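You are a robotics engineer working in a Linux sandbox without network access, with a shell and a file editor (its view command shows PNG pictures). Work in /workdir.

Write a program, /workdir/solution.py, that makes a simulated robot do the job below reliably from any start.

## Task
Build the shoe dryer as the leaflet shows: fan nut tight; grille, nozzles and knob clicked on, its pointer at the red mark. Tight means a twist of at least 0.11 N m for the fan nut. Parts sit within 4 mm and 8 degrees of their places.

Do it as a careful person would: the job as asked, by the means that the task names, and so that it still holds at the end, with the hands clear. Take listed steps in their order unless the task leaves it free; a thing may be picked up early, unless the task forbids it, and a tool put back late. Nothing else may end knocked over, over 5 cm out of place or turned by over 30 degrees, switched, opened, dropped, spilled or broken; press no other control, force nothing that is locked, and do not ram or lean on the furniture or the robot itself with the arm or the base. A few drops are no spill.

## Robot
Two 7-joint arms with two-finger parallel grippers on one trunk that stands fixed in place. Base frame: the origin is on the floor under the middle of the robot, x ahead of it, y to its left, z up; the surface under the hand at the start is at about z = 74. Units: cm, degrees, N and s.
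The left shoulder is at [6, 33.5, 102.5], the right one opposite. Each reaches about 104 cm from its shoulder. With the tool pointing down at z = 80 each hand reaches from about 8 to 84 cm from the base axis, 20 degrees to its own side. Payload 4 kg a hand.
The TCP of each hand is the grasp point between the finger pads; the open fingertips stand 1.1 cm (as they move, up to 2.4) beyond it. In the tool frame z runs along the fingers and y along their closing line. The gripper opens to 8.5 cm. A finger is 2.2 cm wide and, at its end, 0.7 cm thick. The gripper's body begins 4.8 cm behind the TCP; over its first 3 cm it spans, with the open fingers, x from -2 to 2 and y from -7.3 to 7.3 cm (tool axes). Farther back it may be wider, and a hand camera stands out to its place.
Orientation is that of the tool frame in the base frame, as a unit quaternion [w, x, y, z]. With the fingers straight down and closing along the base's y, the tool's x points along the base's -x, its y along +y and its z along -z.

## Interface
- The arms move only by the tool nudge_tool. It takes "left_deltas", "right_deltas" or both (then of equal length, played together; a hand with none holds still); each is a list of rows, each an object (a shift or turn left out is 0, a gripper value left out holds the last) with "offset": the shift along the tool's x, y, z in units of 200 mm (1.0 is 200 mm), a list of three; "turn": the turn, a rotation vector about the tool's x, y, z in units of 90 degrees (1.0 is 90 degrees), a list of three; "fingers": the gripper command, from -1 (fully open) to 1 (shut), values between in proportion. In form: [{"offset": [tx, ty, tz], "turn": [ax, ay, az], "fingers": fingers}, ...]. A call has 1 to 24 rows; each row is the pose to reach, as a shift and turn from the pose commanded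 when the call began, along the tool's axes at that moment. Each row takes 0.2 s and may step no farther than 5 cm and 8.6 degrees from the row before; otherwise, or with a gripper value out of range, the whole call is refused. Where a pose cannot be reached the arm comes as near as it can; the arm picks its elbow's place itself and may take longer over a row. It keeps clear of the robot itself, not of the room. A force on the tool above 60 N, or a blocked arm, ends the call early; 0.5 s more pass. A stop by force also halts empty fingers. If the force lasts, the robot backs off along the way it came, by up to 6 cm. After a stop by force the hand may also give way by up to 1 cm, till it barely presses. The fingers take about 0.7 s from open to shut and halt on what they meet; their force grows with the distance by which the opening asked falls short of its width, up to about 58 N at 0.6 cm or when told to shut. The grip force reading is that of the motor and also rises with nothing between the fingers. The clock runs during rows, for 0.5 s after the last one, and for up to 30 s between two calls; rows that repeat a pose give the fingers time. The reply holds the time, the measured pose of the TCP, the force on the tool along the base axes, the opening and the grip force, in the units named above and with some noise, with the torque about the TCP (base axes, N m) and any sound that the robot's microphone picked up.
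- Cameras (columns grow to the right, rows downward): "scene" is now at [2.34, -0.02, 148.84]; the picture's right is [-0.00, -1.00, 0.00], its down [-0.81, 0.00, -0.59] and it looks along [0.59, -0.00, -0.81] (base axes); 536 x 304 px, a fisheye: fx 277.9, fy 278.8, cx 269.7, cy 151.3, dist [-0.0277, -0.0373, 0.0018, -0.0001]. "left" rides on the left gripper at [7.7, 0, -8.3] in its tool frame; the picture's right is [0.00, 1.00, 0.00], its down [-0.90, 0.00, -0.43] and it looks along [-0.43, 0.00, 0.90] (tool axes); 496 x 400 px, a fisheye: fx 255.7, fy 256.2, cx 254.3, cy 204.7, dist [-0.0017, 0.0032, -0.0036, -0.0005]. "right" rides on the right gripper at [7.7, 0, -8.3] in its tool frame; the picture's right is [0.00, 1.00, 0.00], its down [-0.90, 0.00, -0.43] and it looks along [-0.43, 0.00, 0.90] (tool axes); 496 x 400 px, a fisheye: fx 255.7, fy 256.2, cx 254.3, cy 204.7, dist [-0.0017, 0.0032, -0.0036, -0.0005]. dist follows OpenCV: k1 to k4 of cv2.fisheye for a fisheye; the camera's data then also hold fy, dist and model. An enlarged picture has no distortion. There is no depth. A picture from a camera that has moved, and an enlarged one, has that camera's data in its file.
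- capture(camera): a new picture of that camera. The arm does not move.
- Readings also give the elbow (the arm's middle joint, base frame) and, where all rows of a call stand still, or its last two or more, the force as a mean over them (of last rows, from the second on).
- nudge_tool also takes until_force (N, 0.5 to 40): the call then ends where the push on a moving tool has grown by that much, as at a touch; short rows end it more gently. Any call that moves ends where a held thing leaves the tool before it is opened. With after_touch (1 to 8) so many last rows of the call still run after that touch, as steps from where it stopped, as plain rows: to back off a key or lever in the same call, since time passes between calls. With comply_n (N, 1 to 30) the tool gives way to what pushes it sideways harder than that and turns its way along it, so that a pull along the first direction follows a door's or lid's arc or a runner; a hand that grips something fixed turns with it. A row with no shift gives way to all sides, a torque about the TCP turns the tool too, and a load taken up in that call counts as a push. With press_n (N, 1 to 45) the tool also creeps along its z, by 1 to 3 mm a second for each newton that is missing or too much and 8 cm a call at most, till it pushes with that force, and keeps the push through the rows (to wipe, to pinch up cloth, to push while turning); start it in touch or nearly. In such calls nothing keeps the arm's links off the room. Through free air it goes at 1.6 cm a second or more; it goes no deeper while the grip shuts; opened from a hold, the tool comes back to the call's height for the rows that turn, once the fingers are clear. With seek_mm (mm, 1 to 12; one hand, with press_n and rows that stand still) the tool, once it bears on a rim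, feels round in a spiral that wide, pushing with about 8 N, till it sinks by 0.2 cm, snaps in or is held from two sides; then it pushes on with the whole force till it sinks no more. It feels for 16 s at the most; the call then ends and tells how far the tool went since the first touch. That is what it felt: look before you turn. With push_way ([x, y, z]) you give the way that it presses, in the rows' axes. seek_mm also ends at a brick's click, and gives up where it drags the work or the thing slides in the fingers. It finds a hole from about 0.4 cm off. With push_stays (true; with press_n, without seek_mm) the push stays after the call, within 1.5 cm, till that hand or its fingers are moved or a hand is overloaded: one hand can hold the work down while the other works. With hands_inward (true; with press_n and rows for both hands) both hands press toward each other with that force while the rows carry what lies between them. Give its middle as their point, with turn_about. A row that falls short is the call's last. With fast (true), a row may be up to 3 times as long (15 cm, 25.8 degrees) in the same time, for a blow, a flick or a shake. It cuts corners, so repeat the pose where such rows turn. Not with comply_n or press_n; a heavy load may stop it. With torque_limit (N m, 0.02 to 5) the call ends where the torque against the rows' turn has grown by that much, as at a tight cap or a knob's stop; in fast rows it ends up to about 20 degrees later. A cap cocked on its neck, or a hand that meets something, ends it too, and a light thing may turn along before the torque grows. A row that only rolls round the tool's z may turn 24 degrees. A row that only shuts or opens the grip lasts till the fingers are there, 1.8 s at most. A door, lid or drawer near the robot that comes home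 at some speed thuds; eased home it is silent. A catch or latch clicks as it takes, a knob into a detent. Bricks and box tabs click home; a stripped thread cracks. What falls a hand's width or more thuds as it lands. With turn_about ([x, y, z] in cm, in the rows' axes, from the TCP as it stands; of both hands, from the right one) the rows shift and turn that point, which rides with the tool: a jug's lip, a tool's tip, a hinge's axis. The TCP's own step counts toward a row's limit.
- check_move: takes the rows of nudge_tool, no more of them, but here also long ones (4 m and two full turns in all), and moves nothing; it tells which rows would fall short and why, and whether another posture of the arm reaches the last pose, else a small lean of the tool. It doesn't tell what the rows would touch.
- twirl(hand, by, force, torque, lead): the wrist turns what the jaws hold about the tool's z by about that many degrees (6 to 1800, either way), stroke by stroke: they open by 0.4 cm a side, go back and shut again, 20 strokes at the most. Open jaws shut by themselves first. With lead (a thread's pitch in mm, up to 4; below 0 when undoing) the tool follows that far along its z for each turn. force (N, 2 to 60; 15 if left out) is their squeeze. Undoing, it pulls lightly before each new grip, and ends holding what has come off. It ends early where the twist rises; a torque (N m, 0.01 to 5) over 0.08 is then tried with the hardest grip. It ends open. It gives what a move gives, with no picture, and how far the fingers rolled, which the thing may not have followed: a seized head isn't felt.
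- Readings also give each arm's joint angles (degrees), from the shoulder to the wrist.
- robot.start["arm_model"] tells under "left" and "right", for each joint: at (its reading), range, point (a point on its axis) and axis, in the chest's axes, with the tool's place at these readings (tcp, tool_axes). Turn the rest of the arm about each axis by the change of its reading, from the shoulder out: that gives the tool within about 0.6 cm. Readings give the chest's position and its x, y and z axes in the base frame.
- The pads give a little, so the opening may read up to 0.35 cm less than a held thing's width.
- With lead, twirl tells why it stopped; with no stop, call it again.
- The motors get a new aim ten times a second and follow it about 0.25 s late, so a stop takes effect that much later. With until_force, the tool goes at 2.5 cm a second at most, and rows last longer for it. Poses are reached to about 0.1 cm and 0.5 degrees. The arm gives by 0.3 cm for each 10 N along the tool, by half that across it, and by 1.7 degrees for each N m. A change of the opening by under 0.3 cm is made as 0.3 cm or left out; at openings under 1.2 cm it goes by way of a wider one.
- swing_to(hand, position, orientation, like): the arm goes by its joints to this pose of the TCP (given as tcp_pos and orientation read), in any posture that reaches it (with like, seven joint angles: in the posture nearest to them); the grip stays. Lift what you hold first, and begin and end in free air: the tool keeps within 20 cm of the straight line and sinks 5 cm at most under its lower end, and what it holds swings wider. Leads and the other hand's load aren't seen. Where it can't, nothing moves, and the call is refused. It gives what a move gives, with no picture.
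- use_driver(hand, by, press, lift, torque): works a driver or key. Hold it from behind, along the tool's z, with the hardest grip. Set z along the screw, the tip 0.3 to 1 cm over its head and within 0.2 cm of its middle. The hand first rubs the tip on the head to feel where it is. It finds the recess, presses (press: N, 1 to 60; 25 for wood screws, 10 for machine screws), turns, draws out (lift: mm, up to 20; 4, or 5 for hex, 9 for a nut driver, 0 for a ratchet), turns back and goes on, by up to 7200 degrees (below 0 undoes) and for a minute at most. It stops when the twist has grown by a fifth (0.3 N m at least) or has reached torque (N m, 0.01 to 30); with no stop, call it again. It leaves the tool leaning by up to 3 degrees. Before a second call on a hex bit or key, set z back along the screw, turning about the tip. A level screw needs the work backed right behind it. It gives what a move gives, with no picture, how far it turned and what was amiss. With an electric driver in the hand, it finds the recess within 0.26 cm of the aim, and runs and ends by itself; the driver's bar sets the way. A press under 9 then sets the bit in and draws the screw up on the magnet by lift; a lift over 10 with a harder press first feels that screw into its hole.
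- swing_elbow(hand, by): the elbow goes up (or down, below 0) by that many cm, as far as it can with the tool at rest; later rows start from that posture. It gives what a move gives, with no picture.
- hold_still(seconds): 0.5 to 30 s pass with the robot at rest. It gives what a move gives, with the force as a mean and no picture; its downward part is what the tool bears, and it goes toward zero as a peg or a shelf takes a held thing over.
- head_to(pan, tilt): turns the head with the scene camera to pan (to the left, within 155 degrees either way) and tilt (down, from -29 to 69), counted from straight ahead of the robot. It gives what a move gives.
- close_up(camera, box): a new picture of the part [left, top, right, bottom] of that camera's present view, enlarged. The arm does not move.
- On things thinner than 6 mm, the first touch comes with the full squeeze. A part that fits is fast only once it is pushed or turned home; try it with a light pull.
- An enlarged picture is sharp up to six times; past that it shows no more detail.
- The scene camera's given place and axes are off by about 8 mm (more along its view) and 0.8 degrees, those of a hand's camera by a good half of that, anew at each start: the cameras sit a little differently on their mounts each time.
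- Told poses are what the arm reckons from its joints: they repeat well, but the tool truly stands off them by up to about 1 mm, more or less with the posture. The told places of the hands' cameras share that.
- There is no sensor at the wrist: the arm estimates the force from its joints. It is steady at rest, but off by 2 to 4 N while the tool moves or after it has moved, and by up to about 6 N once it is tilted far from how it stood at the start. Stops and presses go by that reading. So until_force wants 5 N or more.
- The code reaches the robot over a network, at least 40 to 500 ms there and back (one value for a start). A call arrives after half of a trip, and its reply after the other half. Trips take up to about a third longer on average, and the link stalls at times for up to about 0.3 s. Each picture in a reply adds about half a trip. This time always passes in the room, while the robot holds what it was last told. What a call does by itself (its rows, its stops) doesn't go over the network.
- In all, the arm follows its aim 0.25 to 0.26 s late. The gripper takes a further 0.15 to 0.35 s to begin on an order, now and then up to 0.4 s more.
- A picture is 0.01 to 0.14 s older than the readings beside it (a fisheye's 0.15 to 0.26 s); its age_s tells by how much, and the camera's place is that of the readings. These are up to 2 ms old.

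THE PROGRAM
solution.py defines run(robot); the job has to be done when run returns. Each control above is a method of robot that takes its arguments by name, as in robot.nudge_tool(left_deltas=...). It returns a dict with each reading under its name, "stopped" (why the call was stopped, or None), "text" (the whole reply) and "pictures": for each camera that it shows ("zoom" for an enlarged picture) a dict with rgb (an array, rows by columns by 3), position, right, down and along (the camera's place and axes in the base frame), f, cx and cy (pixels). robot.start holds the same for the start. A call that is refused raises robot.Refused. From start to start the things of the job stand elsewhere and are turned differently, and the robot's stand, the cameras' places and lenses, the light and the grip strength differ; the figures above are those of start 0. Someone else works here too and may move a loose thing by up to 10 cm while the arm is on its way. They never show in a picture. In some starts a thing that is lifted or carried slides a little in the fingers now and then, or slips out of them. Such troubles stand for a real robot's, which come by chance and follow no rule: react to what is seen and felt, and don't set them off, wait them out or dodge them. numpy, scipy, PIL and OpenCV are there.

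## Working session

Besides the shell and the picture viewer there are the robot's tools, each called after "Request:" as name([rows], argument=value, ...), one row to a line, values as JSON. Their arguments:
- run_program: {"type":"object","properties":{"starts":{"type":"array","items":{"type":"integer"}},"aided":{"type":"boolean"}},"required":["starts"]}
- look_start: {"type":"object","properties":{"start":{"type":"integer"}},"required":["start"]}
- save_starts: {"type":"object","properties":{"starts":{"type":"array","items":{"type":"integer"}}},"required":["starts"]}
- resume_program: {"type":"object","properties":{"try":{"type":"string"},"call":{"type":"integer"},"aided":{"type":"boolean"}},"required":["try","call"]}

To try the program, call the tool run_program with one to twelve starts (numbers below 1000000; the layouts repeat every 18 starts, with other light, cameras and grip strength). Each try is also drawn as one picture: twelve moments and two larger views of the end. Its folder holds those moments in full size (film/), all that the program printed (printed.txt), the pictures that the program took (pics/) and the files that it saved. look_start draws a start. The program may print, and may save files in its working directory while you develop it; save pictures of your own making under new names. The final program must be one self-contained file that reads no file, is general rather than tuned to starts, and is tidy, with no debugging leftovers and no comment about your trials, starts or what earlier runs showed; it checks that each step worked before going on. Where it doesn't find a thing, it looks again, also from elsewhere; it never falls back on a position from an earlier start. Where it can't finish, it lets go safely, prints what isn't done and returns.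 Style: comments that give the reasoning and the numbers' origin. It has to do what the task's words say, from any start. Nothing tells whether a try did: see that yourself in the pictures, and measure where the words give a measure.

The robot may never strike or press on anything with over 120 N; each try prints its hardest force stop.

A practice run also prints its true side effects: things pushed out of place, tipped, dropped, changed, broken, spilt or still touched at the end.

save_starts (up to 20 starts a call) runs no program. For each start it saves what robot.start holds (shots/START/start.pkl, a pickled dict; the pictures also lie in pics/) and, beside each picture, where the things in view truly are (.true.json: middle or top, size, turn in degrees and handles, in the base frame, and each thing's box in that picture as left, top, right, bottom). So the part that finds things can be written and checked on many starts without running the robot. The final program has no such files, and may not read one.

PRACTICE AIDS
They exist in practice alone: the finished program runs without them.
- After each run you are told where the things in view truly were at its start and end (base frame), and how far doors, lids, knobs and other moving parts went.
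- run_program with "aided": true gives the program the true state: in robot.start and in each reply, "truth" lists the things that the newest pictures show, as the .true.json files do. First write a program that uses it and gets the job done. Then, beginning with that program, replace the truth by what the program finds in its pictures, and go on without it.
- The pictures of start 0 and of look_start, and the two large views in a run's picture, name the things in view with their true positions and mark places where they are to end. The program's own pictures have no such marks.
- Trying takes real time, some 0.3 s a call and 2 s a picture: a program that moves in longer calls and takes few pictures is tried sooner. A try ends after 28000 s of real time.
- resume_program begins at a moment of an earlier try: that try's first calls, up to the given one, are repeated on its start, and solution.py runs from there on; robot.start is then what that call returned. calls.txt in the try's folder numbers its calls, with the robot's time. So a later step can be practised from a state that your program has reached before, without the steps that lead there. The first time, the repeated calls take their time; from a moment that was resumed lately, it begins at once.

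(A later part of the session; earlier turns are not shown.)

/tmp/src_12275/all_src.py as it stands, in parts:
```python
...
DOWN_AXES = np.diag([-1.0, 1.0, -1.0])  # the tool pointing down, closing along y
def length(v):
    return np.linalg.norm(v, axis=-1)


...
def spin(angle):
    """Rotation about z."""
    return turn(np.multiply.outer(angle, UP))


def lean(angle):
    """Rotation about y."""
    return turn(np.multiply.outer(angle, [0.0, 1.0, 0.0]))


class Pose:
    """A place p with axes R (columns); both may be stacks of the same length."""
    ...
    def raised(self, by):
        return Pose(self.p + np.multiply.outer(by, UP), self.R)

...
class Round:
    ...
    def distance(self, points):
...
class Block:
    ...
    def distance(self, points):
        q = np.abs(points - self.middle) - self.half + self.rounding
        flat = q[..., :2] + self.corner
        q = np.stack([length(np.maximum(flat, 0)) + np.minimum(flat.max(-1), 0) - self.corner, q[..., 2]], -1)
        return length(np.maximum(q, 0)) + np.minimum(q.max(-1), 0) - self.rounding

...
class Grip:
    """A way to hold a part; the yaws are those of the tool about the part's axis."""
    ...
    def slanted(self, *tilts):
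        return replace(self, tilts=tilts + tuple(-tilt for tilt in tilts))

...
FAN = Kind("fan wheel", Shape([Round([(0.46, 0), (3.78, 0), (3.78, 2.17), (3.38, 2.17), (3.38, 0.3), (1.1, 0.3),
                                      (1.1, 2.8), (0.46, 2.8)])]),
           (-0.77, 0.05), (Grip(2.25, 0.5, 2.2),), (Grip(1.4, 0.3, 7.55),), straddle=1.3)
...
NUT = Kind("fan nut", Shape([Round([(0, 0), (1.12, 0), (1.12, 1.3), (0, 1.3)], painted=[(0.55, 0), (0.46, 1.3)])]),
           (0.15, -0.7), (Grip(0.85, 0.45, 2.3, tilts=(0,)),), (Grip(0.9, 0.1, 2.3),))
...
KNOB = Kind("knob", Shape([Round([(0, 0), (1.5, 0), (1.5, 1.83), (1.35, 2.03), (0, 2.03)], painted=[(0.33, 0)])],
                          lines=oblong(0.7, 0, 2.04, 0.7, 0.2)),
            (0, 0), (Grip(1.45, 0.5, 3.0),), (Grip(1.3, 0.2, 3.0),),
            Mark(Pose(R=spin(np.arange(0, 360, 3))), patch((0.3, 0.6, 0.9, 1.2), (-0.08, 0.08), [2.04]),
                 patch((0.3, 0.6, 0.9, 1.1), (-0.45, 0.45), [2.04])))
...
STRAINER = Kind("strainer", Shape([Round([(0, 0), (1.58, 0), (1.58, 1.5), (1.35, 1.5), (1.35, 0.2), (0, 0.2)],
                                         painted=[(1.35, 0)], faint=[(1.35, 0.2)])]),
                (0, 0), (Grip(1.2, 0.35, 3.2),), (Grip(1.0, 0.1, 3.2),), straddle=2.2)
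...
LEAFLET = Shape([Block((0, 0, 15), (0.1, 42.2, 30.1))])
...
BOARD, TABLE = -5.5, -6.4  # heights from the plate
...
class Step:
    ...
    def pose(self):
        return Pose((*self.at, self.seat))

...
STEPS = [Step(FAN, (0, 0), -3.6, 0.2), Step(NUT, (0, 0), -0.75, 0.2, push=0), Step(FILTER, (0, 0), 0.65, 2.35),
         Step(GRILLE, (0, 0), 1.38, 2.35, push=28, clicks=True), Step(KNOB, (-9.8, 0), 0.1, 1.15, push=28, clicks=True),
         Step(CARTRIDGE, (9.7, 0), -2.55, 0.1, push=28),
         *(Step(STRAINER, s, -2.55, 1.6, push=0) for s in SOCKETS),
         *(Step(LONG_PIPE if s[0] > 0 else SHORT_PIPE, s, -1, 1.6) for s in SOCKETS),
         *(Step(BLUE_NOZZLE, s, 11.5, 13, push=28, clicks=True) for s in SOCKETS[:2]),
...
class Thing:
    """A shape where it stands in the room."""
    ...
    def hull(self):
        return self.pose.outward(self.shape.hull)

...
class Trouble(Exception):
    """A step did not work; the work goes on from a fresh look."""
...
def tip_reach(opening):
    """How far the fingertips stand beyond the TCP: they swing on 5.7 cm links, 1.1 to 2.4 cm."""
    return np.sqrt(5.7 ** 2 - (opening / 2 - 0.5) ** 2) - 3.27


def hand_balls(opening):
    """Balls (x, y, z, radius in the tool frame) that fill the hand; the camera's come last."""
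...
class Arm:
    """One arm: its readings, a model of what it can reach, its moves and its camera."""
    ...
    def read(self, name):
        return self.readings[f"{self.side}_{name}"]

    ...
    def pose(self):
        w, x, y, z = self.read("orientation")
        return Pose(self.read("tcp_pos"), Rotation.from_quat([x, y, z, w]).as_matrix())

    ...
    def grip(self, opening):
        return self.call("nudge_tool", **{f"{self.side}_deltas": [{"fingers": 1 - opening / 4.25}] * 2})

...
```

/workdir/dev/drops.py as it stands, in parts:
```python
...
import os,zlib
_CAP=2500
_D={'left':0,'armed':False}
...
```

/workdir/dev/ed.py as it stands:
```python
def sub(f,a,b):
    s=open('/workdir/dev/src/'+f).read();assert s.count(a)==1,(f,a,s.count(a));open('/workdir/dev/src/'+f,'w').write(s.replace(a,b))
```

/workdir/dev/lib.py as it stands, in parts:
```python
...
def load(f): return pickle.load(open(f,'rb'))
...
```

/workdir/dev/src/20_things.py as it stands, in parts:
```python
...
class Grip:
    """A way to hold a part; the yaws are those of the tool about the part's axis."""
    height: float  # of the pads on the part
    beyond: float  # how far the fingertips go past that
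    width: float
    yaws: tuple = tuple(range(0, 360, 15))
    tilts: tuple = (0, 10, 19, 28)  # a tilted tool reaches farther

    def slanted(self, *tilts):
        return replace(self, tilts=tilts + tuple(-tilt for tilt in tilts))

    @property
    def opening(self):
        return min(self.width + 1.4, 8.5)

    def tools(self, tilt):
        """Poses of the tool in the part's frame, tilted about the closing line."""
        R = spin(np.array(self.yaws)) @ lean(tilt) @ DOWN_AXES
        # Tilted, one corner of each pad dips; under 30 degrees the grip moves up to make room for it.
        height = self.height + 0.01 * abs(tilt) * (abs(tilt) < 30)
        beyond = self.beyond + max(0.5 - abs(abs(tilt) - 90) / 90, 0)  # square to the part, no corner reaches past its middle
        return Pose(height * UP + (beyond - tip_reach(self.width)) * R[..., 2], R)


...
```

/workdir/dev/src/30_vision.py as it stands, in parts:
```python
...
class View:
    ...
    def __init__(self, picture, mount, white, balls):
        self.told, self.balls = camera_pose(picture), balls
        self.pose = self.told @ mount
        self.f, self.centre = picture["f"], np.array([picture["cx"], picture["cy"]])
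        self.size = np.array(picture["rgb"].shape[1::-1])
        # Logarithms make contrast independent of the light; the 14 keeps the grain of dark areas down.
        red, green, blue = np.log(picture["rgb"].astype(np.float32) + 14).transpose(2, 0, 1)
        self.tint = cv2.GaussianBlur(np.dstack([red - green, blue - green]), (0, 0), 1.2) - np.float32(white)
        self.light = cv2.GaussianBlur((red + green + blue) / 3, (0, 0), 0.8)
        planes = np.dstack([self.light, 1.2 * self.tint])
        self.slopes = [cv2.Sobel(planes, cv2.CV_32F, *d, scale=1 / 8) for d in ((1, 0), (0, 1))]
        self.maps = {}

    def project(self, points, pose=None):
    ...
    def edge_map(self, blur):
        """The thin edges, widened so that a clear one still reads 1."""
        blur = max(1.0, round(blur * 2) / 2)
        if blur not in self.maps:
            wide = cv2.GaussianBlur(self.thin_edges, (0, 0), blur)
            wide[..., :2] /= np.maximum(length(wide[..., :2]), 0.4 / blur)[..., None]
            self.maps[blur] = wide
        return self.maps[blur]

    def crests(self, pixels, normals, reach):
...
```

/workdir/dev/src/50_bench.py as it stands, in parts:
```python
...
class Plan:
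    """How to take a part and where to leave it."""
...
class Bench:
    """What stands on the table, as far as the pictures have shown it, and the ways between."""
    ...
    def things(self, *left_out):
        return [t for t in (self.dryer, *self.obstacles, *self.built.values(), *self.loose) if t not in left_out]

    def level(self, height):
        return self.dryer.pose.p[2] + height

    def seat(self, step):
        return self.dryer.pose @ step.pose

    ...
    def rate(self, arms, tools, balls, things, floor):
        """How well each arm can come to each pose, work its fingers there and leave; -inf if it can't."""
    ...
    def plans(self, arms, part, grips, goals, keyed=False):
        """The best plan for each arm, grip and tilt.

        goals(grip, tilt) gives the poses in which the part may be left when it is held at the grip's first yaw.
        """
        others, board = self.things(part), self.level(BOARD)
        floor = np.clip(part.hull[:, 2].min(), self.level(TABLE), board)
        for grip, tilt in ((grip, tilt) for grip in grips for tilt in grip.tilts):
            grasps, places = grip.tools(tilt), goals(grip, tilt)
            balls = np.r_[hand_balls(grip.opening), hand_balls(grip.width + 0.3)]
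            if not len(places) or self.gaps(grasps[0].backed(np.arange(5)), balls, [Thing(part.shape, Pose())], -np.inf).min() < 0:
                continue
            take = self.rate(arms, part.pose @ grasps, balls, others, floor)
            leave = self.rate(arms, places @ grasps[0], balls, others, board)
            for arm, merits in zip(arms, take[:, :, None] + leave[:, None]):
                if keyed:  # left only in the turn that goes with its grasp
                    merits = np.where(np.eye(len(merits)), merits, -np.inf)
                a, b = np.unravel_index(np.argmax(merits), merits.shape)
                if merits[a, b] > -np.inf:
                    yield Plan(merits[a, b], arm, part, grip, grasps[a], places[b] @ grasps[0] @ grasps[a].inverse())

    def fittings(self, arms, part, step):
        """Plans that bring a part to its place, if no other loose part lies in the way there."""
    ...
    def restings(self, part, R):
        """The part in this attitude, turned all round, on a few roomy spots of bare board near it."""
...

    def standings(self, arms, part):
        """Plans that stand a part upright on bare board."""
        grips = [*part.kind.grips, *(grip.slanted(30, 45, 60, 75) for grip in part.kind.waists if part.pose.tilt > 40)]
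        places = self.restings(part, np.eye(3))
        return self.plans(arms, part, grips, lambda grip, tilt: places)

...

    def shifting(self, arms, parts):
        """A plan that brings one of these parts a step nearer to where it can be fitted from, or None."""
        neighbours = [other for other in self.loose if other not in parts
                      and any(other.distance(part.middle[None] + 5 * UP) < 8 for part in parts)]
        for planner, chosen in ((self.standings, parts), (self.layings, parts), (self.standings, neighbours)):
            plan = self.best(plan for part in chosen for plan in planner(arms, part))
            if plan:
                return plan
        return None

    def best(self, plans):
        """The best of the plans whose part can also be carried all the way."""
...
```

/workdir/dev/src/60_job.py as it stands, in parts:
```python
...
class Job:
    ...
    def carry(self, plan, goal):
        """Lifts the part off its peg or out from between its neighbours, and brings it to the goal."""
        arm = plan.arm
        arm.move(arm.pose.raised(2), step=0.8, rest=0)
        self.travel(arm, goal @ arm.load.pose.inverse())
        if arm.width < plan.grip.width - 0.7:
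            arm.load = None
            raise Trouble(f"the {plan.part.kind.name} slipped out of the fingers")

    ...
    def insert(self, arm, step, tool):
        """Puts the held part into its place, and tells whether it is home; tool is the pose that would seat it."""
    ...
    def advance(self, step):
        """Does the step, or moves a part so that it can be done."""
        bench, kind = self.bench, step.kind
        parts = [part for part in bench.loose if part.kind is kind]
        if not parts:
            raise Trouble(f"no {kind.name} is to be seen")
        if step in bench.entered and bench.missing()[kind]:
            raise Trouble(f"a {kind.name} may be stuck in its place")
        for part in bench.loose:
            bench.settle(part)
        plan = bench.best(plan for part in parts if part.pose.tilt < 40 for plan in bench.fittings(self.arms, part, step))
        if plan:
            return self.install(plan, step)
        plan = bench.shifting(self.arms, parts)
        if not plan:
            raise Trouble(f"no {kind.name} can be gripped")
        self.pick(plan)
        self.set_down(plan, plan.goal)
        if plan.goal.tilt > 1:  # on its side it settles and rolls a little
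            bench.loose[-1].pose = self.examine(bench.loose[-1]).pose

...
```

```bash
cd /workdir && python3 - <<'EOF'
import sys;sys.path.insert(0,'dev')
from ed import sub
sub('20_things.py','''    tilts: tuple = (0, 10, 19, 28)  # a tilted tool reaches farther
''','''    tilts: tuple = (0, 10, 19, 28)  # a tilted tool reaches farther
    roll: float = 0  # about the tool's own axis
''')
sub('20_things.py','''R = spin(np.array(self.yaws)) @ lean(tilt) @ DOWN_AXES''','''R = spin(np.array(self.yaws)) @ lean(tilt) @ spin(self.roll) @ DOWN_AXES''')
sub('50_bench.py','''    def shifting(self, arms, parts):''','''    def movings(self, arms, part):
        """Plans that only bring a part out into the open: lying and held by its two ends, or upside down."""
        top = part.shape.top
        grips = [replace(waist, height=top / 2, width=top, tilts=(90,), roll=90) for waist in part.kind.waists if top < 7]
        grips += [replace(waist, height=top / 2, beyond=0.3, tilts=(180,)) for waist in part.kind.waists]
        return self.plans(arms, part, grips, lambda grip, tilt: self.restings(part, DOWN_AXES @ grip.tools(tilt).R[0].T))

    def shifting(self, arms, parts):''')
sub('50_bench.py','''        for planner, chosen in ((self.standings, parts), (self.layings, parts), (self.standings, neighbours)):
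''','''        for chosen, planner in product((parts, neighbours), (self.standings, self.layings, self.movings)):
''')
EOF
cat dev/t_right.py dev/t_plan.py
```

```text
import sys;sys.path.insert(0,'/workdir/dev')
from lib import *
KINDS={s.kind.name:s.kind for s in STEPS}
st=load('/workdir/shots/0/start.pkl');rng=np.random.default_rng(0)
cases=[(FAN,167),(FAN,90),(NUT,90),(KNOB,90),(KNOB,180),(CARTRIDGE,90),(CARTRIDGE,180),(STRAINER,90),(STRAINER,180),(LONG_PIPE,88),(SHORT_PIPE,87),(BLUE_NOZZLE,84)]
for kind,tilt in cases:
  if len(sys.argv)>1 and kind.name.split()[-1] not in sys.argv[1:]: continue
  o=[];t=time.time()
  for s in (3,7,8,11,13):
   for rep in range(2):
    bp,bR,L,bare=load(f'/tmp/bench{s}.pkl')
    B=Bench(Pose(bp,bR),[Thing(LEAFLET,Pose(bp+[18,-30,TABLE],lean(31)))]);B.bare=bare if bare.shape[1]==4 else np.c_[bare,np.full(len(bare),3.)]
    B.loose=[Thing(KINDS[n].shape,Pose(p,R),KINDS[n]) for n,p,R in L]
    arms=[Arm(None,x,dict(st)) for x in('left','right')]
    for step in STEPS:
        p=next(p for p in B.loose if p.kind is step.kind);home=p.pose.p;B.loose.remove(p)
        if step.kind is kind: break
        p.pose=B.seat(step);B.built[step]=p
    while True:
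        u=rng.uniform();xy=home+(B.seat(step).p-home)*u+rng.normal(0,4,3)
        p.pose=Pose(xy,spin(rng.uniform(0,360))@lean(tilt));p.pose=p.pose.raised(B.level(BOARD)-p.hull[:,2].min())
        if min(t.distance(p.hull).min() for t in B.things())>0: break
    room=min(t.distance(p.hull).min() for t in B.things());B.loose.append(p);r=f'{room:.1f}'
    for _ in range(6):
        if p.pose.tilt<40: break
        P=B.shifting(arms,[p])
        if not P: r+=f' NONE(dry {B.dryer.distance(p.hull).min():.1f} leaf {B.obstacles[0].distance(p.hull).min():.1f} at {p.middle[:2].round()})';break
        g=P.part.pose@P.grasp;w=B.route(P.arm,P.arm.park,g.backed(7),laden_balls(P.grip.opening),B.things(),B.level(LOW))
        r+=' '+('' if P.part is p else '*')+('L' if P.goal.tilt>5 else '')+f'{P.arm.side[0]}{180-P.grasp.tilt:.0f}m{P.merit:.0f}'+('' if w else 'NOWAY');P.part.pose=P.goal
    o.append(r)
  print(kind.name,tilt,f'{time.time()-t:.0f}s',' | '.join(o),flush=True)
import sys;sys.path.insert(0,'/workdir/dev')
from lib import *
KINDS={s.kind.name:s.kind for s in STEPS}
st=load('/workdir/shots/0/start.pkl')
for s in map(int,sys.argv[1:]):
    bp,bR,L,bare=load(f'/tmp/bench{s}.pkl');t=time.time()
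    B=Bench(Pose(bp,bR),[Thing(LEAFLET,Pose(bp+[18,-30,TABLE],lean(31)))]);B.bare=bare if bare.shape[1]==4 else np.c_[bare,np.full(len(bare),3.)]
    B.loose=[Thing(KINDS[n].shape,Pose(p,R),KINDS[n]) for n,p,R in L]
    arms=[Arm(None,x,dict(st)) for x in('left','right')];at={a:a.park for a in arms};o=[]
    for step in STEPS:
      for _ in range(3):
        parts=[p for p in B.loose if p.kind is step.kind]
        for p in parts:
            if p.pose.tilt<1: p.pose=p.pose.at_height(B.level(BOARD))
        seats=lambda grip,tilt:B.seat(step).raised(step.fall)@Pose(R=spin(np.array(grip.yaws)-grip.yaws[0]))
        P=B.best(pl for p in parts if p.pose.tilt<40 for pl in B.fittings(arms,p,step));r=P is None
        if r: P=B.shifting(arms,parts)
        if not P: o.append(step.kind.name+' NONE');break
        a=P.arm;g=P.part.pose@P.grasp;e=P.goal@P.grasp
        w=B.route(a,at[a],g.backed(7),laden_balls(P.grip.opening),B.things(),B.level(LOW))
        w2=B.route(a,g.raised(2),(P.goal.raised(7) if not r else P.goal.raised(3.5))@P.grasp,laden_balls(P.grip.width,Thing(P.part.shape,P.grasp.inverse())),B.things(P.part),B.level(LOW))
        at[a]=e.backed(7)
        w3=B.route(a,at[a],a.park,laden_balls(3),B.things(),B.level(HIGH))
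        o.append(f"{'RIGHT ' if r else ''}{step.kind.name[:4]}:{a.side[0]}{180-P.grasp.tilt:.0f}({a.posture(g)[1][6]:.0f},{a.posture(e)[1][6]:.0f})m{P.merit:.0f}"+('' if w else ' NOWAY1')+('' if w2 else ' NOWAY2')+('' if w3 else ' NOWAY3'))
        P.part.pose=P.goal.raised(-step.fall*(not r))
        if not r: B.loose.remove(P.part);B.built[step]=P.part;break
    print(s,f'{time.time()-t:.0f}s',' '.join(o))
```

```bash
cd /workdir && python3 - <<'EOF'
s=open('dev/t_right.py').read()
s=s.replace("""    room=min(t.distance(p.hull)""","""    if os.environ.get('WALL'):
        side=np.sign(home[1]-bp[1])
        while True:
            p.pose=Pose(bp+[rng.uniform(-9,9),side*24,0],spin(rng.choice([0,180])+rng.normal(0,8) if rep else rng.uniform(0,360))@lean(tilt));p.pose=p.pose.raised(B.level(BOARD)-p.hull[:,2].min())
            p.pose=Pose(p.pose.p-[0,side*(B.dryer.distance(p.hull).min()),0],p.pose.R);p.pose=Pose(p.pose.p-[0,side*(B.dryer.distance(p.hull).min()),0],p.pose.R)
            if min(t.distance(p.hull).min() for t in B.things())>-0.1: break
            if rng.uniform()<.05: break
    room=min(t.distance(p.hull)""")
s=s.replace("(NUT,90),","(NUT,90),(NUT,180),(NUT,0),(STRAINER,0),(KNOB,0),").replace("if p.pose.tilt<40: break","if p.pose.tilt<40 and B.best(B.fittings(arms,p,step)): break")
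s=s.replace("+f'{P.arm.side[0]}","+('E' if P.grip.roll else '')+f'{P.arm.side[0]}")
open('dev/t_right.py','w').write(s)
EOF
export OMP_NUM_THREADS=1 OPENBLAS_NUM_THREADS=1 WALL=1; (timeout 560 python3 dev/t_right.py nut knob > /tmp/o1.txt 2>&1 &  timeout 560 python3 dev/t_right.py strainer cartridge nozzle > /tmp/o2.txt 2>&1; wait); cat /tmp/o1.txt /tmp/o2.txt
```

```text
fan nut 90 25s 0.0 NONE(dry 0.0 leaf 8.9 at [53. -8.]) | 0.0 NONE(dry 0.0 leaf 9.6 at [67. -8.]) | 0.0 LEr90m-5 r45m-7 | 0.0 LEr90m-5 r45m-7 | 0.0 NONE(dry 0.0 leaf 8.0 at [ 50. -22.]) | 0.0 LEr90m-7 r45m-8 | 0.0 NONE(dry 0.0 leaf 8.0 at [ 55. -22.]) | 0.0 LEr90m-5 r45m-7 | 0.0 NONE(dry 0.0 leaf 12.6 at [ 53. -12.]) | 0.0 NONE(dry 0.0 leaf 17.3 at [ 49. -13.])
fan nut 180 36s 0.0 Lr135m-8 l45m-7 | 0.0 Lr135m-8 l45m-7 | 0.0 Lr135m-8 l45m-9 | 0.0 Lr135m-8 l45m-9 | 0.0 Lr135m-8 r45m-8 | 0.0 Lr135m-8 l45m-8 | 0.0 Lr135m-8 r45m-7 | 0.0 Lr135m-8 r45m-7 | 0.0 Lr135m-8 r45m-7 Lr45m-7 r45m-7 Lr45m-7 r45m-7 | 0.0 Lr135m-8 r45m-7 Lr45m-7 r45m-7 Lr45m-7 r45m-7
fan nut 0 25s 0.0 Lr45m-8 r45m-7 | 0.0 Lr45m-8 r45m-8 | 0.0 Lr45m-8 r45m-7 | 0.0 Lr45m-8 r45m-7 | 0.0 Lr45m-8 r45m-8 | 0.0 Lr45m-9 r45m-7 | 0.0 Lr45m-8 r45m-7 | 0.0 Lr45m-8 r45m-7 | 0.0 Lr45m-8 r45m-7 Lr45m-7 r45m-7 Lr45m-7 r45m-7 | 0.0 Lr45m-8 r45m-7
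knob 0 4s 0.0 | 0.0 | 0.0 | 0.0 | 0.0 r10m-3 | 0.0 | 0.0 | 0.0 | 0.0 | 0.0
knob 90 25s 0.0 NONE(dry 0.0 leaf 8.0 at [56. -8.]) | 0.0 LEr90m-3 r45m-5 | 0.0 NONE(dry 0.0 leaf 11.0 at [ 46. -28.]) | 0.0 LEr90m-2 r45m-6 | 0.0 r45m-10 | 0.0 LEr90m-2 r45m-6 | 0.0 NONE(dry 0.0 leaf 8.6 at [ 53. -23.]) | 0.0 LEr90m-3 r45m-5 | 0.0 r45m-6 | 0.0 LEr90m-2 r45m-6
knob 180 28s 0.0 Lr135m-6 r45m-7 | 0.0 Lr135m-6 r45m-7 | 0.0 Lr135m-6 r45m-5 | 0.0 Lr135m-6 r45m-6 | 0.0 Lr135m-6 r45m-6 | 0.0 Lr135m-6 r45m-6 | 0.0 Lr135m-6 r60m-6 | 0.0 Lr135m-6 r45m-6 | 0.0 Lr135m-6 r45m-6 | 0.0 Lr135m-6 l45m-6
strainer 0 11s 0.0 | 0.0 l0m-4 | 0.0 | 0.0 *l0m3 *l0m3 | 0.0 | 0.0 | 0.0 l10m-4 | 0.0 l0m-4 | 0.0 | 0.0
cartridge 90 38s 0.0 r45m-5 | 0.0 NONE(dry 0.0 leaf 14.1 at [60. -9.]) | 0.0 LEr90m-2 r45m-6 | 0.0 LEr90m-2 r45m-6 | 0.0 LEr90m-3 r45m-5 | 0.0 LEr90m-2 r45m-5 | 0.0 r45m-5 | 0.0 LEr90m-3 r45m-5 | 0.0 NONE(dry 0.0 leaf 8.2 at [ 45. -15.]) | 0.0 LEl90m-2 Ll90m-2 r45m-5
cartridge 180 41s 0.0 Lr135m-5 l45m-4 | 0.0 Lr135m-4 r45m-4 | 0.0 Lr135m-4 r45m-4 | 0.0 Lr135m-4 r45m-4 | 0.0 Lr135m-4 r45m-4 | 0.0 Lr135m-4 r45m-4 | 0.0 Lr135m-5 r45m-5 | 0.0 Lr135m-4 r45m-5 | 0.0 Lr135m-6 l45m-5 | 0.0 Lr135m-4 r45m-4
strainer 90 45s 0.0 *l0m2 *l0m0 NONE(dry 0.0 leaf 31.7 at [50. 24.]) | 0.0 LEl90m-5 l45m-7 | 0.0 *l0m3 *r0m3 NONE(dry 0.0 leaf 24.4 at [57.  3.]) | 0.0 LEl90m-3 Ll90m1 r45m-7 | 0.0 *l0m2 l45m-8 | 0.0 LEr90m-3 Lr90m1 l45m-8 | 0.0 *l0m2 l45m-8 | 0.0 LEl90m-4 l60m-11 | 0.0 *l0m2 NONE(dry 0.0 leaf 29.5 at [43. 19.]) | 0.0 LEl90m-4 l60m-8
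strainer 180 56s 0.0 Ll180m-6 Ll150m-6 r45m-6 | 0.0 *l0m2 Ll135m-7 r45m-7 | 0.0 Lr180m-5 Lr135m-6 r45m-7 | 0.0 *l0m3 *r0m3 NONE(dry 0.0 leaf 23.7 at [60.  4.]) | 0.0 Ll180m-5 Lr135m-6 l45m-7 | 0.0 *l0m3 *l0m2 NONE(dry 0.0 leaf 23.6 at [60.  9.]) | 0.0 Lr180m-5 Ll135m-6 r45m-6 | 0.0 Ll180m-5 Lr135m-6 r45m-6 | 0.0 Ll180m-5 Lr135m-6 l45m-6 | 0.0 Lr180m-5 Lr135m-8 l45m-9
blue nozzle 84 20s 0.0 NONE(dry 0.0 leaf 28.0 at [54. 26.]) | 0.0 NONE(dry 0.0 leaf 23.8 at [63. 25.]) | 0.0 l45m-4 | 0.0 LEl90m-1 l60m-4 | 0.0 l45m-3 | 0.0 LEl90m-2 l60m-4 | 0.0 Ll105m-1 l45m-4 | 0.0 LEr90m-1 l60m-5 | 0.0 Ll105m-3 r45m-4 | 0.0 LEl90m-3 l60m-5
```

```bash
cd /workdir && python3 - <<'EOF'
import sys;sys.path.insert(0,'dev')
from ed import sub
sub('50_bench.py','''        """Plans that only bring a part out into the open: lying and held by its two ends, or upside down."""
        top = part.shape.top
        grips = [replace(waist, height=top / 2, width=top, tilts=(90,), roll=90) for waist in part.kind.waists if top < 7]
        grips += [replace(waist, height=top / 2, beyond=0.3, tilts=(180,)) for waist in part.kind.waists]
        return self.plans(arms, part, grips, lambda grip, tilt: self.restings(part, DOWN_AXES @ grip.tools(tilt).R[0].T))
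''','''        """Plans that only bring a part out into the open as it lies, gripped across, corner to corner or end to end."""
        grips = [replace(waist, height=part.shape.top / 2, width=np.abs(spin(roll)[0, :2]) @ (waist.width, part.shape.top),
                         tilts=(tilt,), roll=roll)
                 for waist in part.kind.waists for tilt, roll in ((0, 0), (180, 0), *product([90], range(0, 180, 30)))]
        return self.plans(arms, part, [grip for grip in grips if grip.width < 7.6],
                          lambda grip, tilt: self.restings(part, DOWN_AXES @ grip.tools(tilt).R[0].T))
''')
sub('60_job.py','''            arm.load = None
            raise Trouble(f"the {plan.part.kind.name} slipped out of the fingers")''','''            arm.load = arm.load if arm.width > 0.4 else None
            raise Trouble(f"the {plan.part.kind.name} slipped in the fingers")''')
EOF
cat > /tmp/a19.py <<'EOF'
import sys;sys.path.insert(0,'/workdir/dev')
from lib import *
KINDS={s.kind.name:s.kind for s in STEPS}
st=load('/workdir/shots/0/start.pkl')
bp,bR,L,bare=load(f'/tmp/bench13.pkl')
B=Bench(Pose(bp,bR),[Thing(LEAFLET,Pose(bp+[18,-30,TABLE],lean(31)))]);B.bare=bare if bare.shape[1]==4 else np.c_[bare,np.full(len(bare),3.)]
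B.loose=[Thing(KINDS[n].shape,Pose(p,R),KINDS[n]) for n,p,R in L]
arms=[Arm(None,x,dict(st)) for x in('left','right')]
f=next(p for p in B.loose if p.kind is FAN);B.loose.remove(f);f.pose=B.seat(STEPS[0]);B.built[STEPS[0]]=f
p=next(p for p in B.loose if p.kind is NUT);print(bp,p.pose.p)
p.pose=Pose(bp+[0,-16,BOARD])
R=B.restings(p,np.eye(3))
for q in R[::12]:
    p.pose=q;print(q.p.round(1),[(pl.arm.side,round(pl.merit,1)) for pl in B.fittings(arms,p,STEPS[1])],B.best(B.fittings(arms,p,STEPS[1])) is not None)
EOF
python3 /tmp/a19.py
```

```text
[48.97666955  3.10204218 80.40588949] [ 37.56292403 -37.73302652  74.8418241 ]
[ 43.5 -20.4  74.9] [('left', np.float64(-1.6)), ('right', np.float64(-1.7))] True
[ 50.5 -22.4  74.9] [('right', np.float64(-1.4))] True
[ 60.  -24.9  74.9] [('right', np.float64(-1.3))] True
[29.5 -6.9 74.9] [('left', np.float64(-1.4)), ('right', np.float64(-1.8))] True
[29.5  0.6 74.9] [('left', np.float64(-1.7)), ('right', np.float64(-1.6))] True
[ 45.5 -27.4  74.9] [('right', np.float64(-1.6))] True
[29.5  8.1 74.9] [('left', np.float64(-1.9)), ('right', np.float64(-1.4))] True
[ 31.5 -39.9  74.9] [] False
```

```bash
cd /workdir && python3 - <<'EOF'
import sys;sys.path.insert(0,'dev')
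from ed import sub
s=open('dev/src/50_bench.py').read()
a=s.index('    def standings(self');b=s.index('    def movings(self')
s=s[:a]+'''    def ease(self, arms, part, places, grip, grasps):
        """How well the part could be taken up again from each of these places."""
        room = hand_balls(grip.opening), self.things(part), self.level(BOARD)
        return np.max([self.rate(arms, places @ grasp, *room) for grasp in grasps], axis=(0, 1))

    def standings(self, arms, part):
        """Plans that stand a part upright on bare board, where it can be taken from above."""
        places, first = self.restings(part, np.eye(3)), part.kind.grips[0]
        places = places[self.ease(arms, part, places, first, first.tools(0)[::4]) > -np.inf]
        grips = [replace(grip, tilts=Grip.tilts) for grip in part.kind.grips]
        grips += [grip.slanted(30, 45, 60, 75) for grip in part.kind.waists if part.pose.tilt > 40]
        return self.plans(arms, part, grips, lambda grip, tilt: places)

    def layings(self, arms, part):
        """Plans that lay a part on its side, at such a place and turn that it can then be stood up."""
        @cache
        def easy(grip, side):
            places = self.restings(part, lean(-90 * side) @ spin(-grip.yaws[0]))
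            ease = self.ease(arms, part, places, grip, (grip.tools(45 * side)[0], grip.tools(-45 * side)[len(grip.yaws) // 2]))
            return places[ease > ease.max(initial=-np.inf) - 1.5]

        for waist in part.kind.waists if part.pose.tilt > 40 else ():
            grip = replace(waist, height=part.shape.top - waist.height) if part.pose.tilt > 135 else waist
            yield from self.plans(arms, part, [grip.slanted(*range(45, 151, 15))], lambda _, tilt: easy(waist, np.sign(tilt)))

'''+s[b:]
open('dev/src/50_bench.py','w').write(s)
EOF
export OMP_NUM_THREADS=1 OPENBLAS_NUM_THREADS=1 WALL=1; (timeout 560 python3 dev/t_right.py nut knob > /tmp/o1.txt 2>&1 &  timeout 560 python3 dev/t_right.py strainer cartridge nozzle > /tmp/o2.txt 2>&1; wait); cat /tmp/o1.txt /tmp/o2.txt
```

```text
fan nut 90 31s 0.0 NONE(dry 0.0 leaf 8.9 at [53. -8.]) | 0.0 NONE(dry 0.0 leaf 9.6 at [67. -8.]) | 0.0 LEr90m-5 r45m-7 | 0.0 LEr90m-5 r45m-7 | 0.0 NONE(dry 0.0 leaf 8.0 at [ 50. -22.]) | 0.0 LEr90m-7 r45m-8 | 0.0 NONE(dry 0.0 leaf 8.0 at [ 55. -22.]) | 0.0 LEr90m-5 r45m-7 | 0.0 NONE(dry 0.0 leaf 12.6 at [ 53. -12.]) | 0.0 NONE(dry 0.0 leaf 17.3 at [ 49. -13.])
fan nut 180 33s 0.0 Lr135m-8 l45m-7 | 0.0 Lr135m-8 l45m-7 | 0.0 Lr135m-8 l45m-9 | 0.0 Lr135m-8 l45m-9 | 0.0 Lr135m-8 r45m-8 | 0.0 Lr135m-8 l45m-8 | 0.0 Lr135m-8 r45m-7 | 0.0 Lr135m-8 r45m-7 | 0.0 Lr135m-8 r45m-8 | 0.0 Lr135m-8 r45m-8
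fan nut 0 12s 0.0 NONE(dry 0.0 leaf 8.6 at [54. -8.]) | 0.0 NONE(dry 0.0 leaf 10.9 at [51. -8.]) | 0.0 NONE(dry 0.0 leaf 10.9 at [ 46. -28.]) | 0.0 NONE(dry 0.0 leaf 10.8 at [ 47. -28.]) | 0.0 NONE(dry 0.0 leaf 11.0 at [ 60. -23.]) | 0.0 NONE(dry 0.0 leaf 8.9 at [ 49. -23.]) | 0.0 r19m-6 | 0.0 NONE(dry 0.0 leaf 16.2 at [ 60. -23.]) | 0.0 r28m-6 | 0.0 r19m-6
knob 0 3s 0.0 | 0.0 | 0.0 | 0.0 | 0.0 r10m-3 | 0.0 | 0.0 | 0.0 | 0.0 | 0.0
knob 90 33s 0.0 LEr90m-3 r45m-6 | 0.0 LEr90m-3 r45m-5 | 0.0 LEr90m-6 r75m-11 | 0.0 LEr90m-2 r45m-6 | 0.0 r45m-10 | 0.0 LEr90m-2 r45m-6 | 0.0 LEr90m-7 r45m-7 | 0.0 LEr90m-3 r45m-5 | 0.0 r45m-6 | 0.0 LEr90m-2 r45m-6
knob 180 32s 0.0 Lr135m-6 r45m-7 | 0.0 Lr135m-6 r45m-7 | 0.0 Lr135m-6 r45m-5 | 0.0 Lr135m-6 r45m-6 | 0.0 Lr135m-6 r45m-6 | 0.0 Lr135m-6 r45m-6 | 0.0 Lr135m-6 r60m-6 | 0.0 Lr135m-6 r45m-6 | 0.0 Lr135m-6 r45m-6 | 0.0 Lr135m-6 l45m-6
strainer 0 11s 0.0 | 0.0 l0m-4 | 0.0 | 0.0 *l0m3 *l0m3 | 0.0 | 0.0 | 0.0 l10m-4 | 0.0 l0m-4 | 0.0 | 0.0
cartridge 90 42s 0.0 r45m-5 | 0.0 NONE(dry 0.0 leaf 14.1 at [60. -9.]) | 0.0 LEr90m-2 r45m-6 | 0.0 LEr90m-2 r45m-6 | 0.0 LEr90m-2 r45m-5 | 0.0 LEr90m-2 r45m-5 | 0.0 r45m-5 | 0.0 LEr90m-3 r45m-5 | 0.0 LEl90m-1 Lr90m-2 l45m-6 | 0.0 LEl90m-2 Ll90m-2 r45m-5
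cartridge 180 33s 0.0 Lr135m-5 l45m-4 | 0.0 Lr135m-4 r45m-4 | 0.0 Lr135m-4 r45m-4 | 0.0 Lr135m-4 r45m-4 | 0.0 Lr135m-4 r45m-4 | 0.0 Lr135m-4 r45m-4 | 0.0 Lr135m-5 r45m-5 | 0.0 Lr135m-4 r45m-5 | 0.0 Lr135m-6 l45m-5 | 0.0 Lr135m-4 r45m-4
strainer 90 46s 0.0 LEl90m-2 l45m-7 | 0.0 LEl90m-5 l45m-7 | 0.0 *l0m3 *r0m3 NONE(dry 0.0 leaf 24.4 at [57.  3.]) | 0.0 LEl90m-3 Ll90m1 r45m-7 | 0.0 *l0m2 l45m-8 | 0.0 LEr90m-3 Lr90m1 l45m-8 | 0.0 *l0m2 l45m-8 | 0.0 LEl90m-4 l60m-11 | 0.0 LEl90m-6 l60m-12 | 0.0 LEl90m-4 l60m-8
strainer 180 55s 0.0 Ll180m-5 Ll150m-6 r45m-6 | 0.0 *l0m2 Ll135m-7 r45m-7 | 0.0 Lr180m-4 Lr135m-6 r45m-7 | 0.0 *l0m3 *r0m3 NONE(dry 0.0 leaf 23.7 at [60.  4.]) | 0.0 Ll180m-4 Lr135m-6 l45m-7 | 0.0 *l0m3 *l0m2 NONE(dry 0.0 leaf 23.6 at [60.  9.]) | 0.0 Lr180m-4 Ll135m-6 r45m-6 | 0.0 Ll180m-4 Lr135m-6 r45m-6 | 0.0 Ll180m-5 Lr135m-6 l45m-6 | 0.0 Lr180m-4 Lr135m-8 l45m-9
blue nozzle 84 21s 0.0 NONE(dry 0.0 leaf 28.0 at [54. 26.]) | 0.0 NONE(dry 0.0 leaf 23.8 at [63. 25.]) | 0.0 l45m-4 | 0.0 LEl90m-1 l60m-4 | 0.0 l45m-3 | 0.0 LEl90m-2 l60m-4 | 0.0 Ll105m-1 l45m-4 | 0.0 LEr90m-1 l60m-5 | 0.0 Ll105m-3 r45m-4 | 0.0 LEl90m-3 l60m-5
```

```bash
cd /workdir && python3 - <<'EOF'
import sys;sys.path.insert(0,'dev')
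from ed import sub
sub('20_things.py','''    roll: float = 0  # about the tool's own axis
''','''    roll: float = 0  # about the tool's own axis
    aside: float = 0  # how far the pads' middle is off the part's
''')
sub('20_things.py','''(beyond - tip_reach(self.width)) * R[..., 2], R)''','''R @ (self.aside, 0, beyond - tip_reach(self.width)), R)''')
sub('50_bench.py','''                         tilts=(tilt,), roll=roll)
                 for waist in part.kind.waists for tilt, roll in ((0, 0), (180, 0), *product([90], range(0, 180, 30)))]''','''                         tilts=(tilt,), roll=roll, aside=aside)
                 for waist, aside in product(part.kind.waists, (0, 0.6, -0.6))
                 for tilt, roll in ((0, 0), (180, 0), *product([90], range(0, 180, 30)))]''')
sub('50_bench.py','''        if not plan:''' if False else '''                    yield Plan(merits[a, b], arm''','''                    yield Plan(merits[a, b] - 4 * abs(grip.aside), arm''')
EOF
export OMP_NUM_THREADS=1 OPENBLAS_NUM_THREADS=1 WALL=1; (timeout 560 python3 dev/t_right.py nut cartridge > /tmp/o1.txt 2>&1 &  timeout 560 python3 dev/t_right.py strainer nozzle > /tmp/o2.txt 2>&1; wait); cat /tmp/o1.txt /tmp/o2.txt
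```

```text
fan nut 90 53s 0.0 NONE(dry 0.0 leaf 8.9 at [53. -8.]) | 0.0 LEr90m-6 Lr90m-1 l45m-8 | 0.0 LEr90m-5 r45m-7 | 0.0 LEr90m-5 r45m-7 | 0.0 NONE(dry 0.0 leaf 8.0 at [ 50. -22.]) | 0.0 LEr90m-6 r45m-8 | 0.0 NONE(dry 0.0 leaf 8.0 at [ 55. -22.]) | 0.0 LEr90m-5 r45m-7 | 0.0 LEr90m-6 Lr90m-1 r45m-8 | 0.0 LEr90m-6 r45m-8
fan nut 180 31s 0.0 Lr135m-8 l45m-7 | 0.0 Lr135m-8 l45m-7 | 0.0 Lr135m-8 l45m-9 | 0.0 Lr135m-8 l45m-9 | 0.0 Lr135m-8 r45m-8 | 0.0 Lr135m-8 l45m-8 | 0.0 Lr135m-8 r45m-7 | 0.0 Lr135m-8 r45m-7 | 0.0 Lr135m-8 r45m-8 | 0.0 Lr135m-8 r45m-8
fan nut 0 21s 0.0 l0m-7 | 0.0 l0m-7 | 0.0 r0m-7 | 0.0 r0m-7 | 0.0 r0m-7 | 0.0 r0m-7 | 0.0 r19m-6 | 0.0 r0m-7 | 0.0 r28m-6 | 0.0 r19m-6
cartridge 90 45s 0.0 NONE(dry 0.0 leaf 8.3 at [ 53. -10.]) | 0.0 NONE(dry 0.0 leaf 8.3 at [58. -9.]) | 0.0 r45m-6 | 0.0 LEr90m-3 r45m-6 | 0.0 Lr105m-3 l45m-6 | 0.0 LEr90m-3 r45m-5 | 0.0 Lr135m-8 r60m-6 | 0.0 LEr90m-3 r45m-5 | 0.0 LEl90m-1 r75m-9 | 0.0 LEr90m-2 r45m-5
cartridge 180 30s 0.0 Lr135m-4 r45m-4 | 0.0 Lr135m-4 r45m-4 | 0.0 Lr135m-7 r45m-5 | 0.0 Lr135m-4 r45m-4 | 0.0 Lr150m-8 r45m-4 | 0.0 Lr135m-4 r45m-4 | 0.0 Lr135m-4 r45m-5 | 0.0 Lr135m-4 r45m-5 | 0.0 Lr135m-4 l45m-4 | 0.0 Lr135m-4 l45m-4
strainer 0 7s 0.0 | 0.0 l0m-4 | 0.0 | 0.0 l0m-5 | 0.0 | 0.0 | 0.0 l10m-4 | 0.0 l0m-4 | 0.0 | 0.0
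strainer 90 55s 0.0 LEl90m-4 l45m-7 | 0.0 LEl90m-3 l45m-7 | 0.0 LEr90m-4 r45m-6 | 0.0 LEl90m-3 Ll90m1 r45m-7 | 0.0 LEl90m-4 r45m-6 | 0.0 LEl90m-3 Ll90m1 r45m-8 | 0.0 LEl90m-3 Ll90m1 r45m-7 | 0.0 LEl90m-3 l60m-11 | 0.0 LEl90m-3 r60m-12 | 0.0 LEl90m-3 Ll90m1 r45m-7
strainer 180 62s 0.0 Ll180m-5 Lr135m-6 l45m-6 | 0.0 Ll180m-5 Ll150m-6 r45m-6 | 0.0 Ll180m-4 Ll135m-7 r45m-6 | 0.0 Ll180m-5 Ll135m-7 r45m-6 | 0.0 Ll180m-4 Lr135m-6 l45m-7 | 0.0 Lr180m-4 Ll135m-7 l45m-8 | 0.0 Lr180m-4 Ll135m-6 r45m-6 | 0.0 Ll180m-4 Ll135m-6 r45m-6 | 0.0 Ll180m-5 Lr135m-6 l45m-6 | 0.0 Ll180m-4 Lr135m-6 r45m-6
blue nozzle 84 31s 0.0 l75m-12 | 0.0 NONE(dry 0.0 leaf 25.7 at [59. 25.]) | 0.0 l45m-4 | 0.0 LEr90m-1 l60m-4 | 0.0 LEr90m-2 l60m-4 | 0.0 LEl90m-1 l60m-4 | 0.0 l45m-4 | 0.0 LEl90m-2 l45m-4 | 0.0 LEl90m-3 l60m-5 | 0.0 LEl90m-2 l60m-5
```

```bash
cd /workdir && python3 - <<'EOF'
import sys;sys.path.insert(0,'dev')
from ed import sub
sub('30_vision.py','''        if blur not in self.maps:
            wide = cv2.GaussianBlur(self.thin_edges, (0, 0), blur)
            wide[..., :2] /= np.maximum(length(wide[..., :2]), 0.4 / blur)[..., None]
            self.maps[blur] = wide
        return self.maps[blur]
''','''        if blur != self.blur:
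            self.blur, self.wide = blur, cv2.GaussianBlur(self.thin_edges, (0, 0), blur)
            self.wide[..., :2] /= np.maximum(length(self.wide[..., :2]), 0.4 / blur)[..., None]
        return self.wide
''')
sub('30_vision.py','''        self.maps = {}
''','''        self.blur = self.wide = None  # the edge map last asked for
''')
s=open('dev/drops.py').read()
s=s[:s.index('_MENU=[')]+'''_MENU=[('front',[(0,1),(1,6),(2,3),(3,3),(4,6),(5,2)]),
       ('knob on',[(2,0),(3,0),(4,6),(5,3),(6,4),(7,4),(8,4),(9,4)])]
'''
s=s.replace("_CAP=2500","_CAP=2300")
open('dev/drops.py','w').write(s)
EOF
python3 dev/t_plan.py 3 13; dev/mk.sh dev/hooks.py dev/drops.py
```

```text
3 6s fan :r10(18,8)m-2 fan :r0(-9,7)m-2 filt:l10(-1,5)m1 gril:r10(34,8)m1 knob:r0(-91,-14)m1 cart:l10(89,-27)m1 stra:r19(6,-18)m-2 stra:l0(-8,2)m-0 stra:l0(-17,6)m-0 stra:l0(3,-3)m-0 long:l19(-0,-1)m1 long:l10(3,2)m2 shor:l0(-6,6)m3 shor:l0(-64,-3)m3 blue:l19(105,-1)m-0 blue:l10(-80,2)m1 oran:l0(4,6)m2 oran:l0(3,12)m2
13 7s fan :r0(14,5)m-1 fan :r0(-37,5)m-2 filt:l0(5,-5)m1 gril:r0(5,5)m2 knob:r0(21,-33)m1 cart:l0(55,-30)m2 stra:r0(-1,4)m-0 stra:l0(-7,-6)m-0 stra:l0(-22,-5)m-1 stra:l0(10,0)m-1 long:l10(0,7)m2 long:l0(-3,-6)m3 shor:l0(-70,-5)m3 RIGHT shor:l75(13,147)m-6 shor:l0(-7,0)m3 blue:r10(7,4)m1 blue:l0(-67,-6)m2 oran:l0(3,-5)m2 oran:l0(-3,0)m2
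1799 solution.py
```

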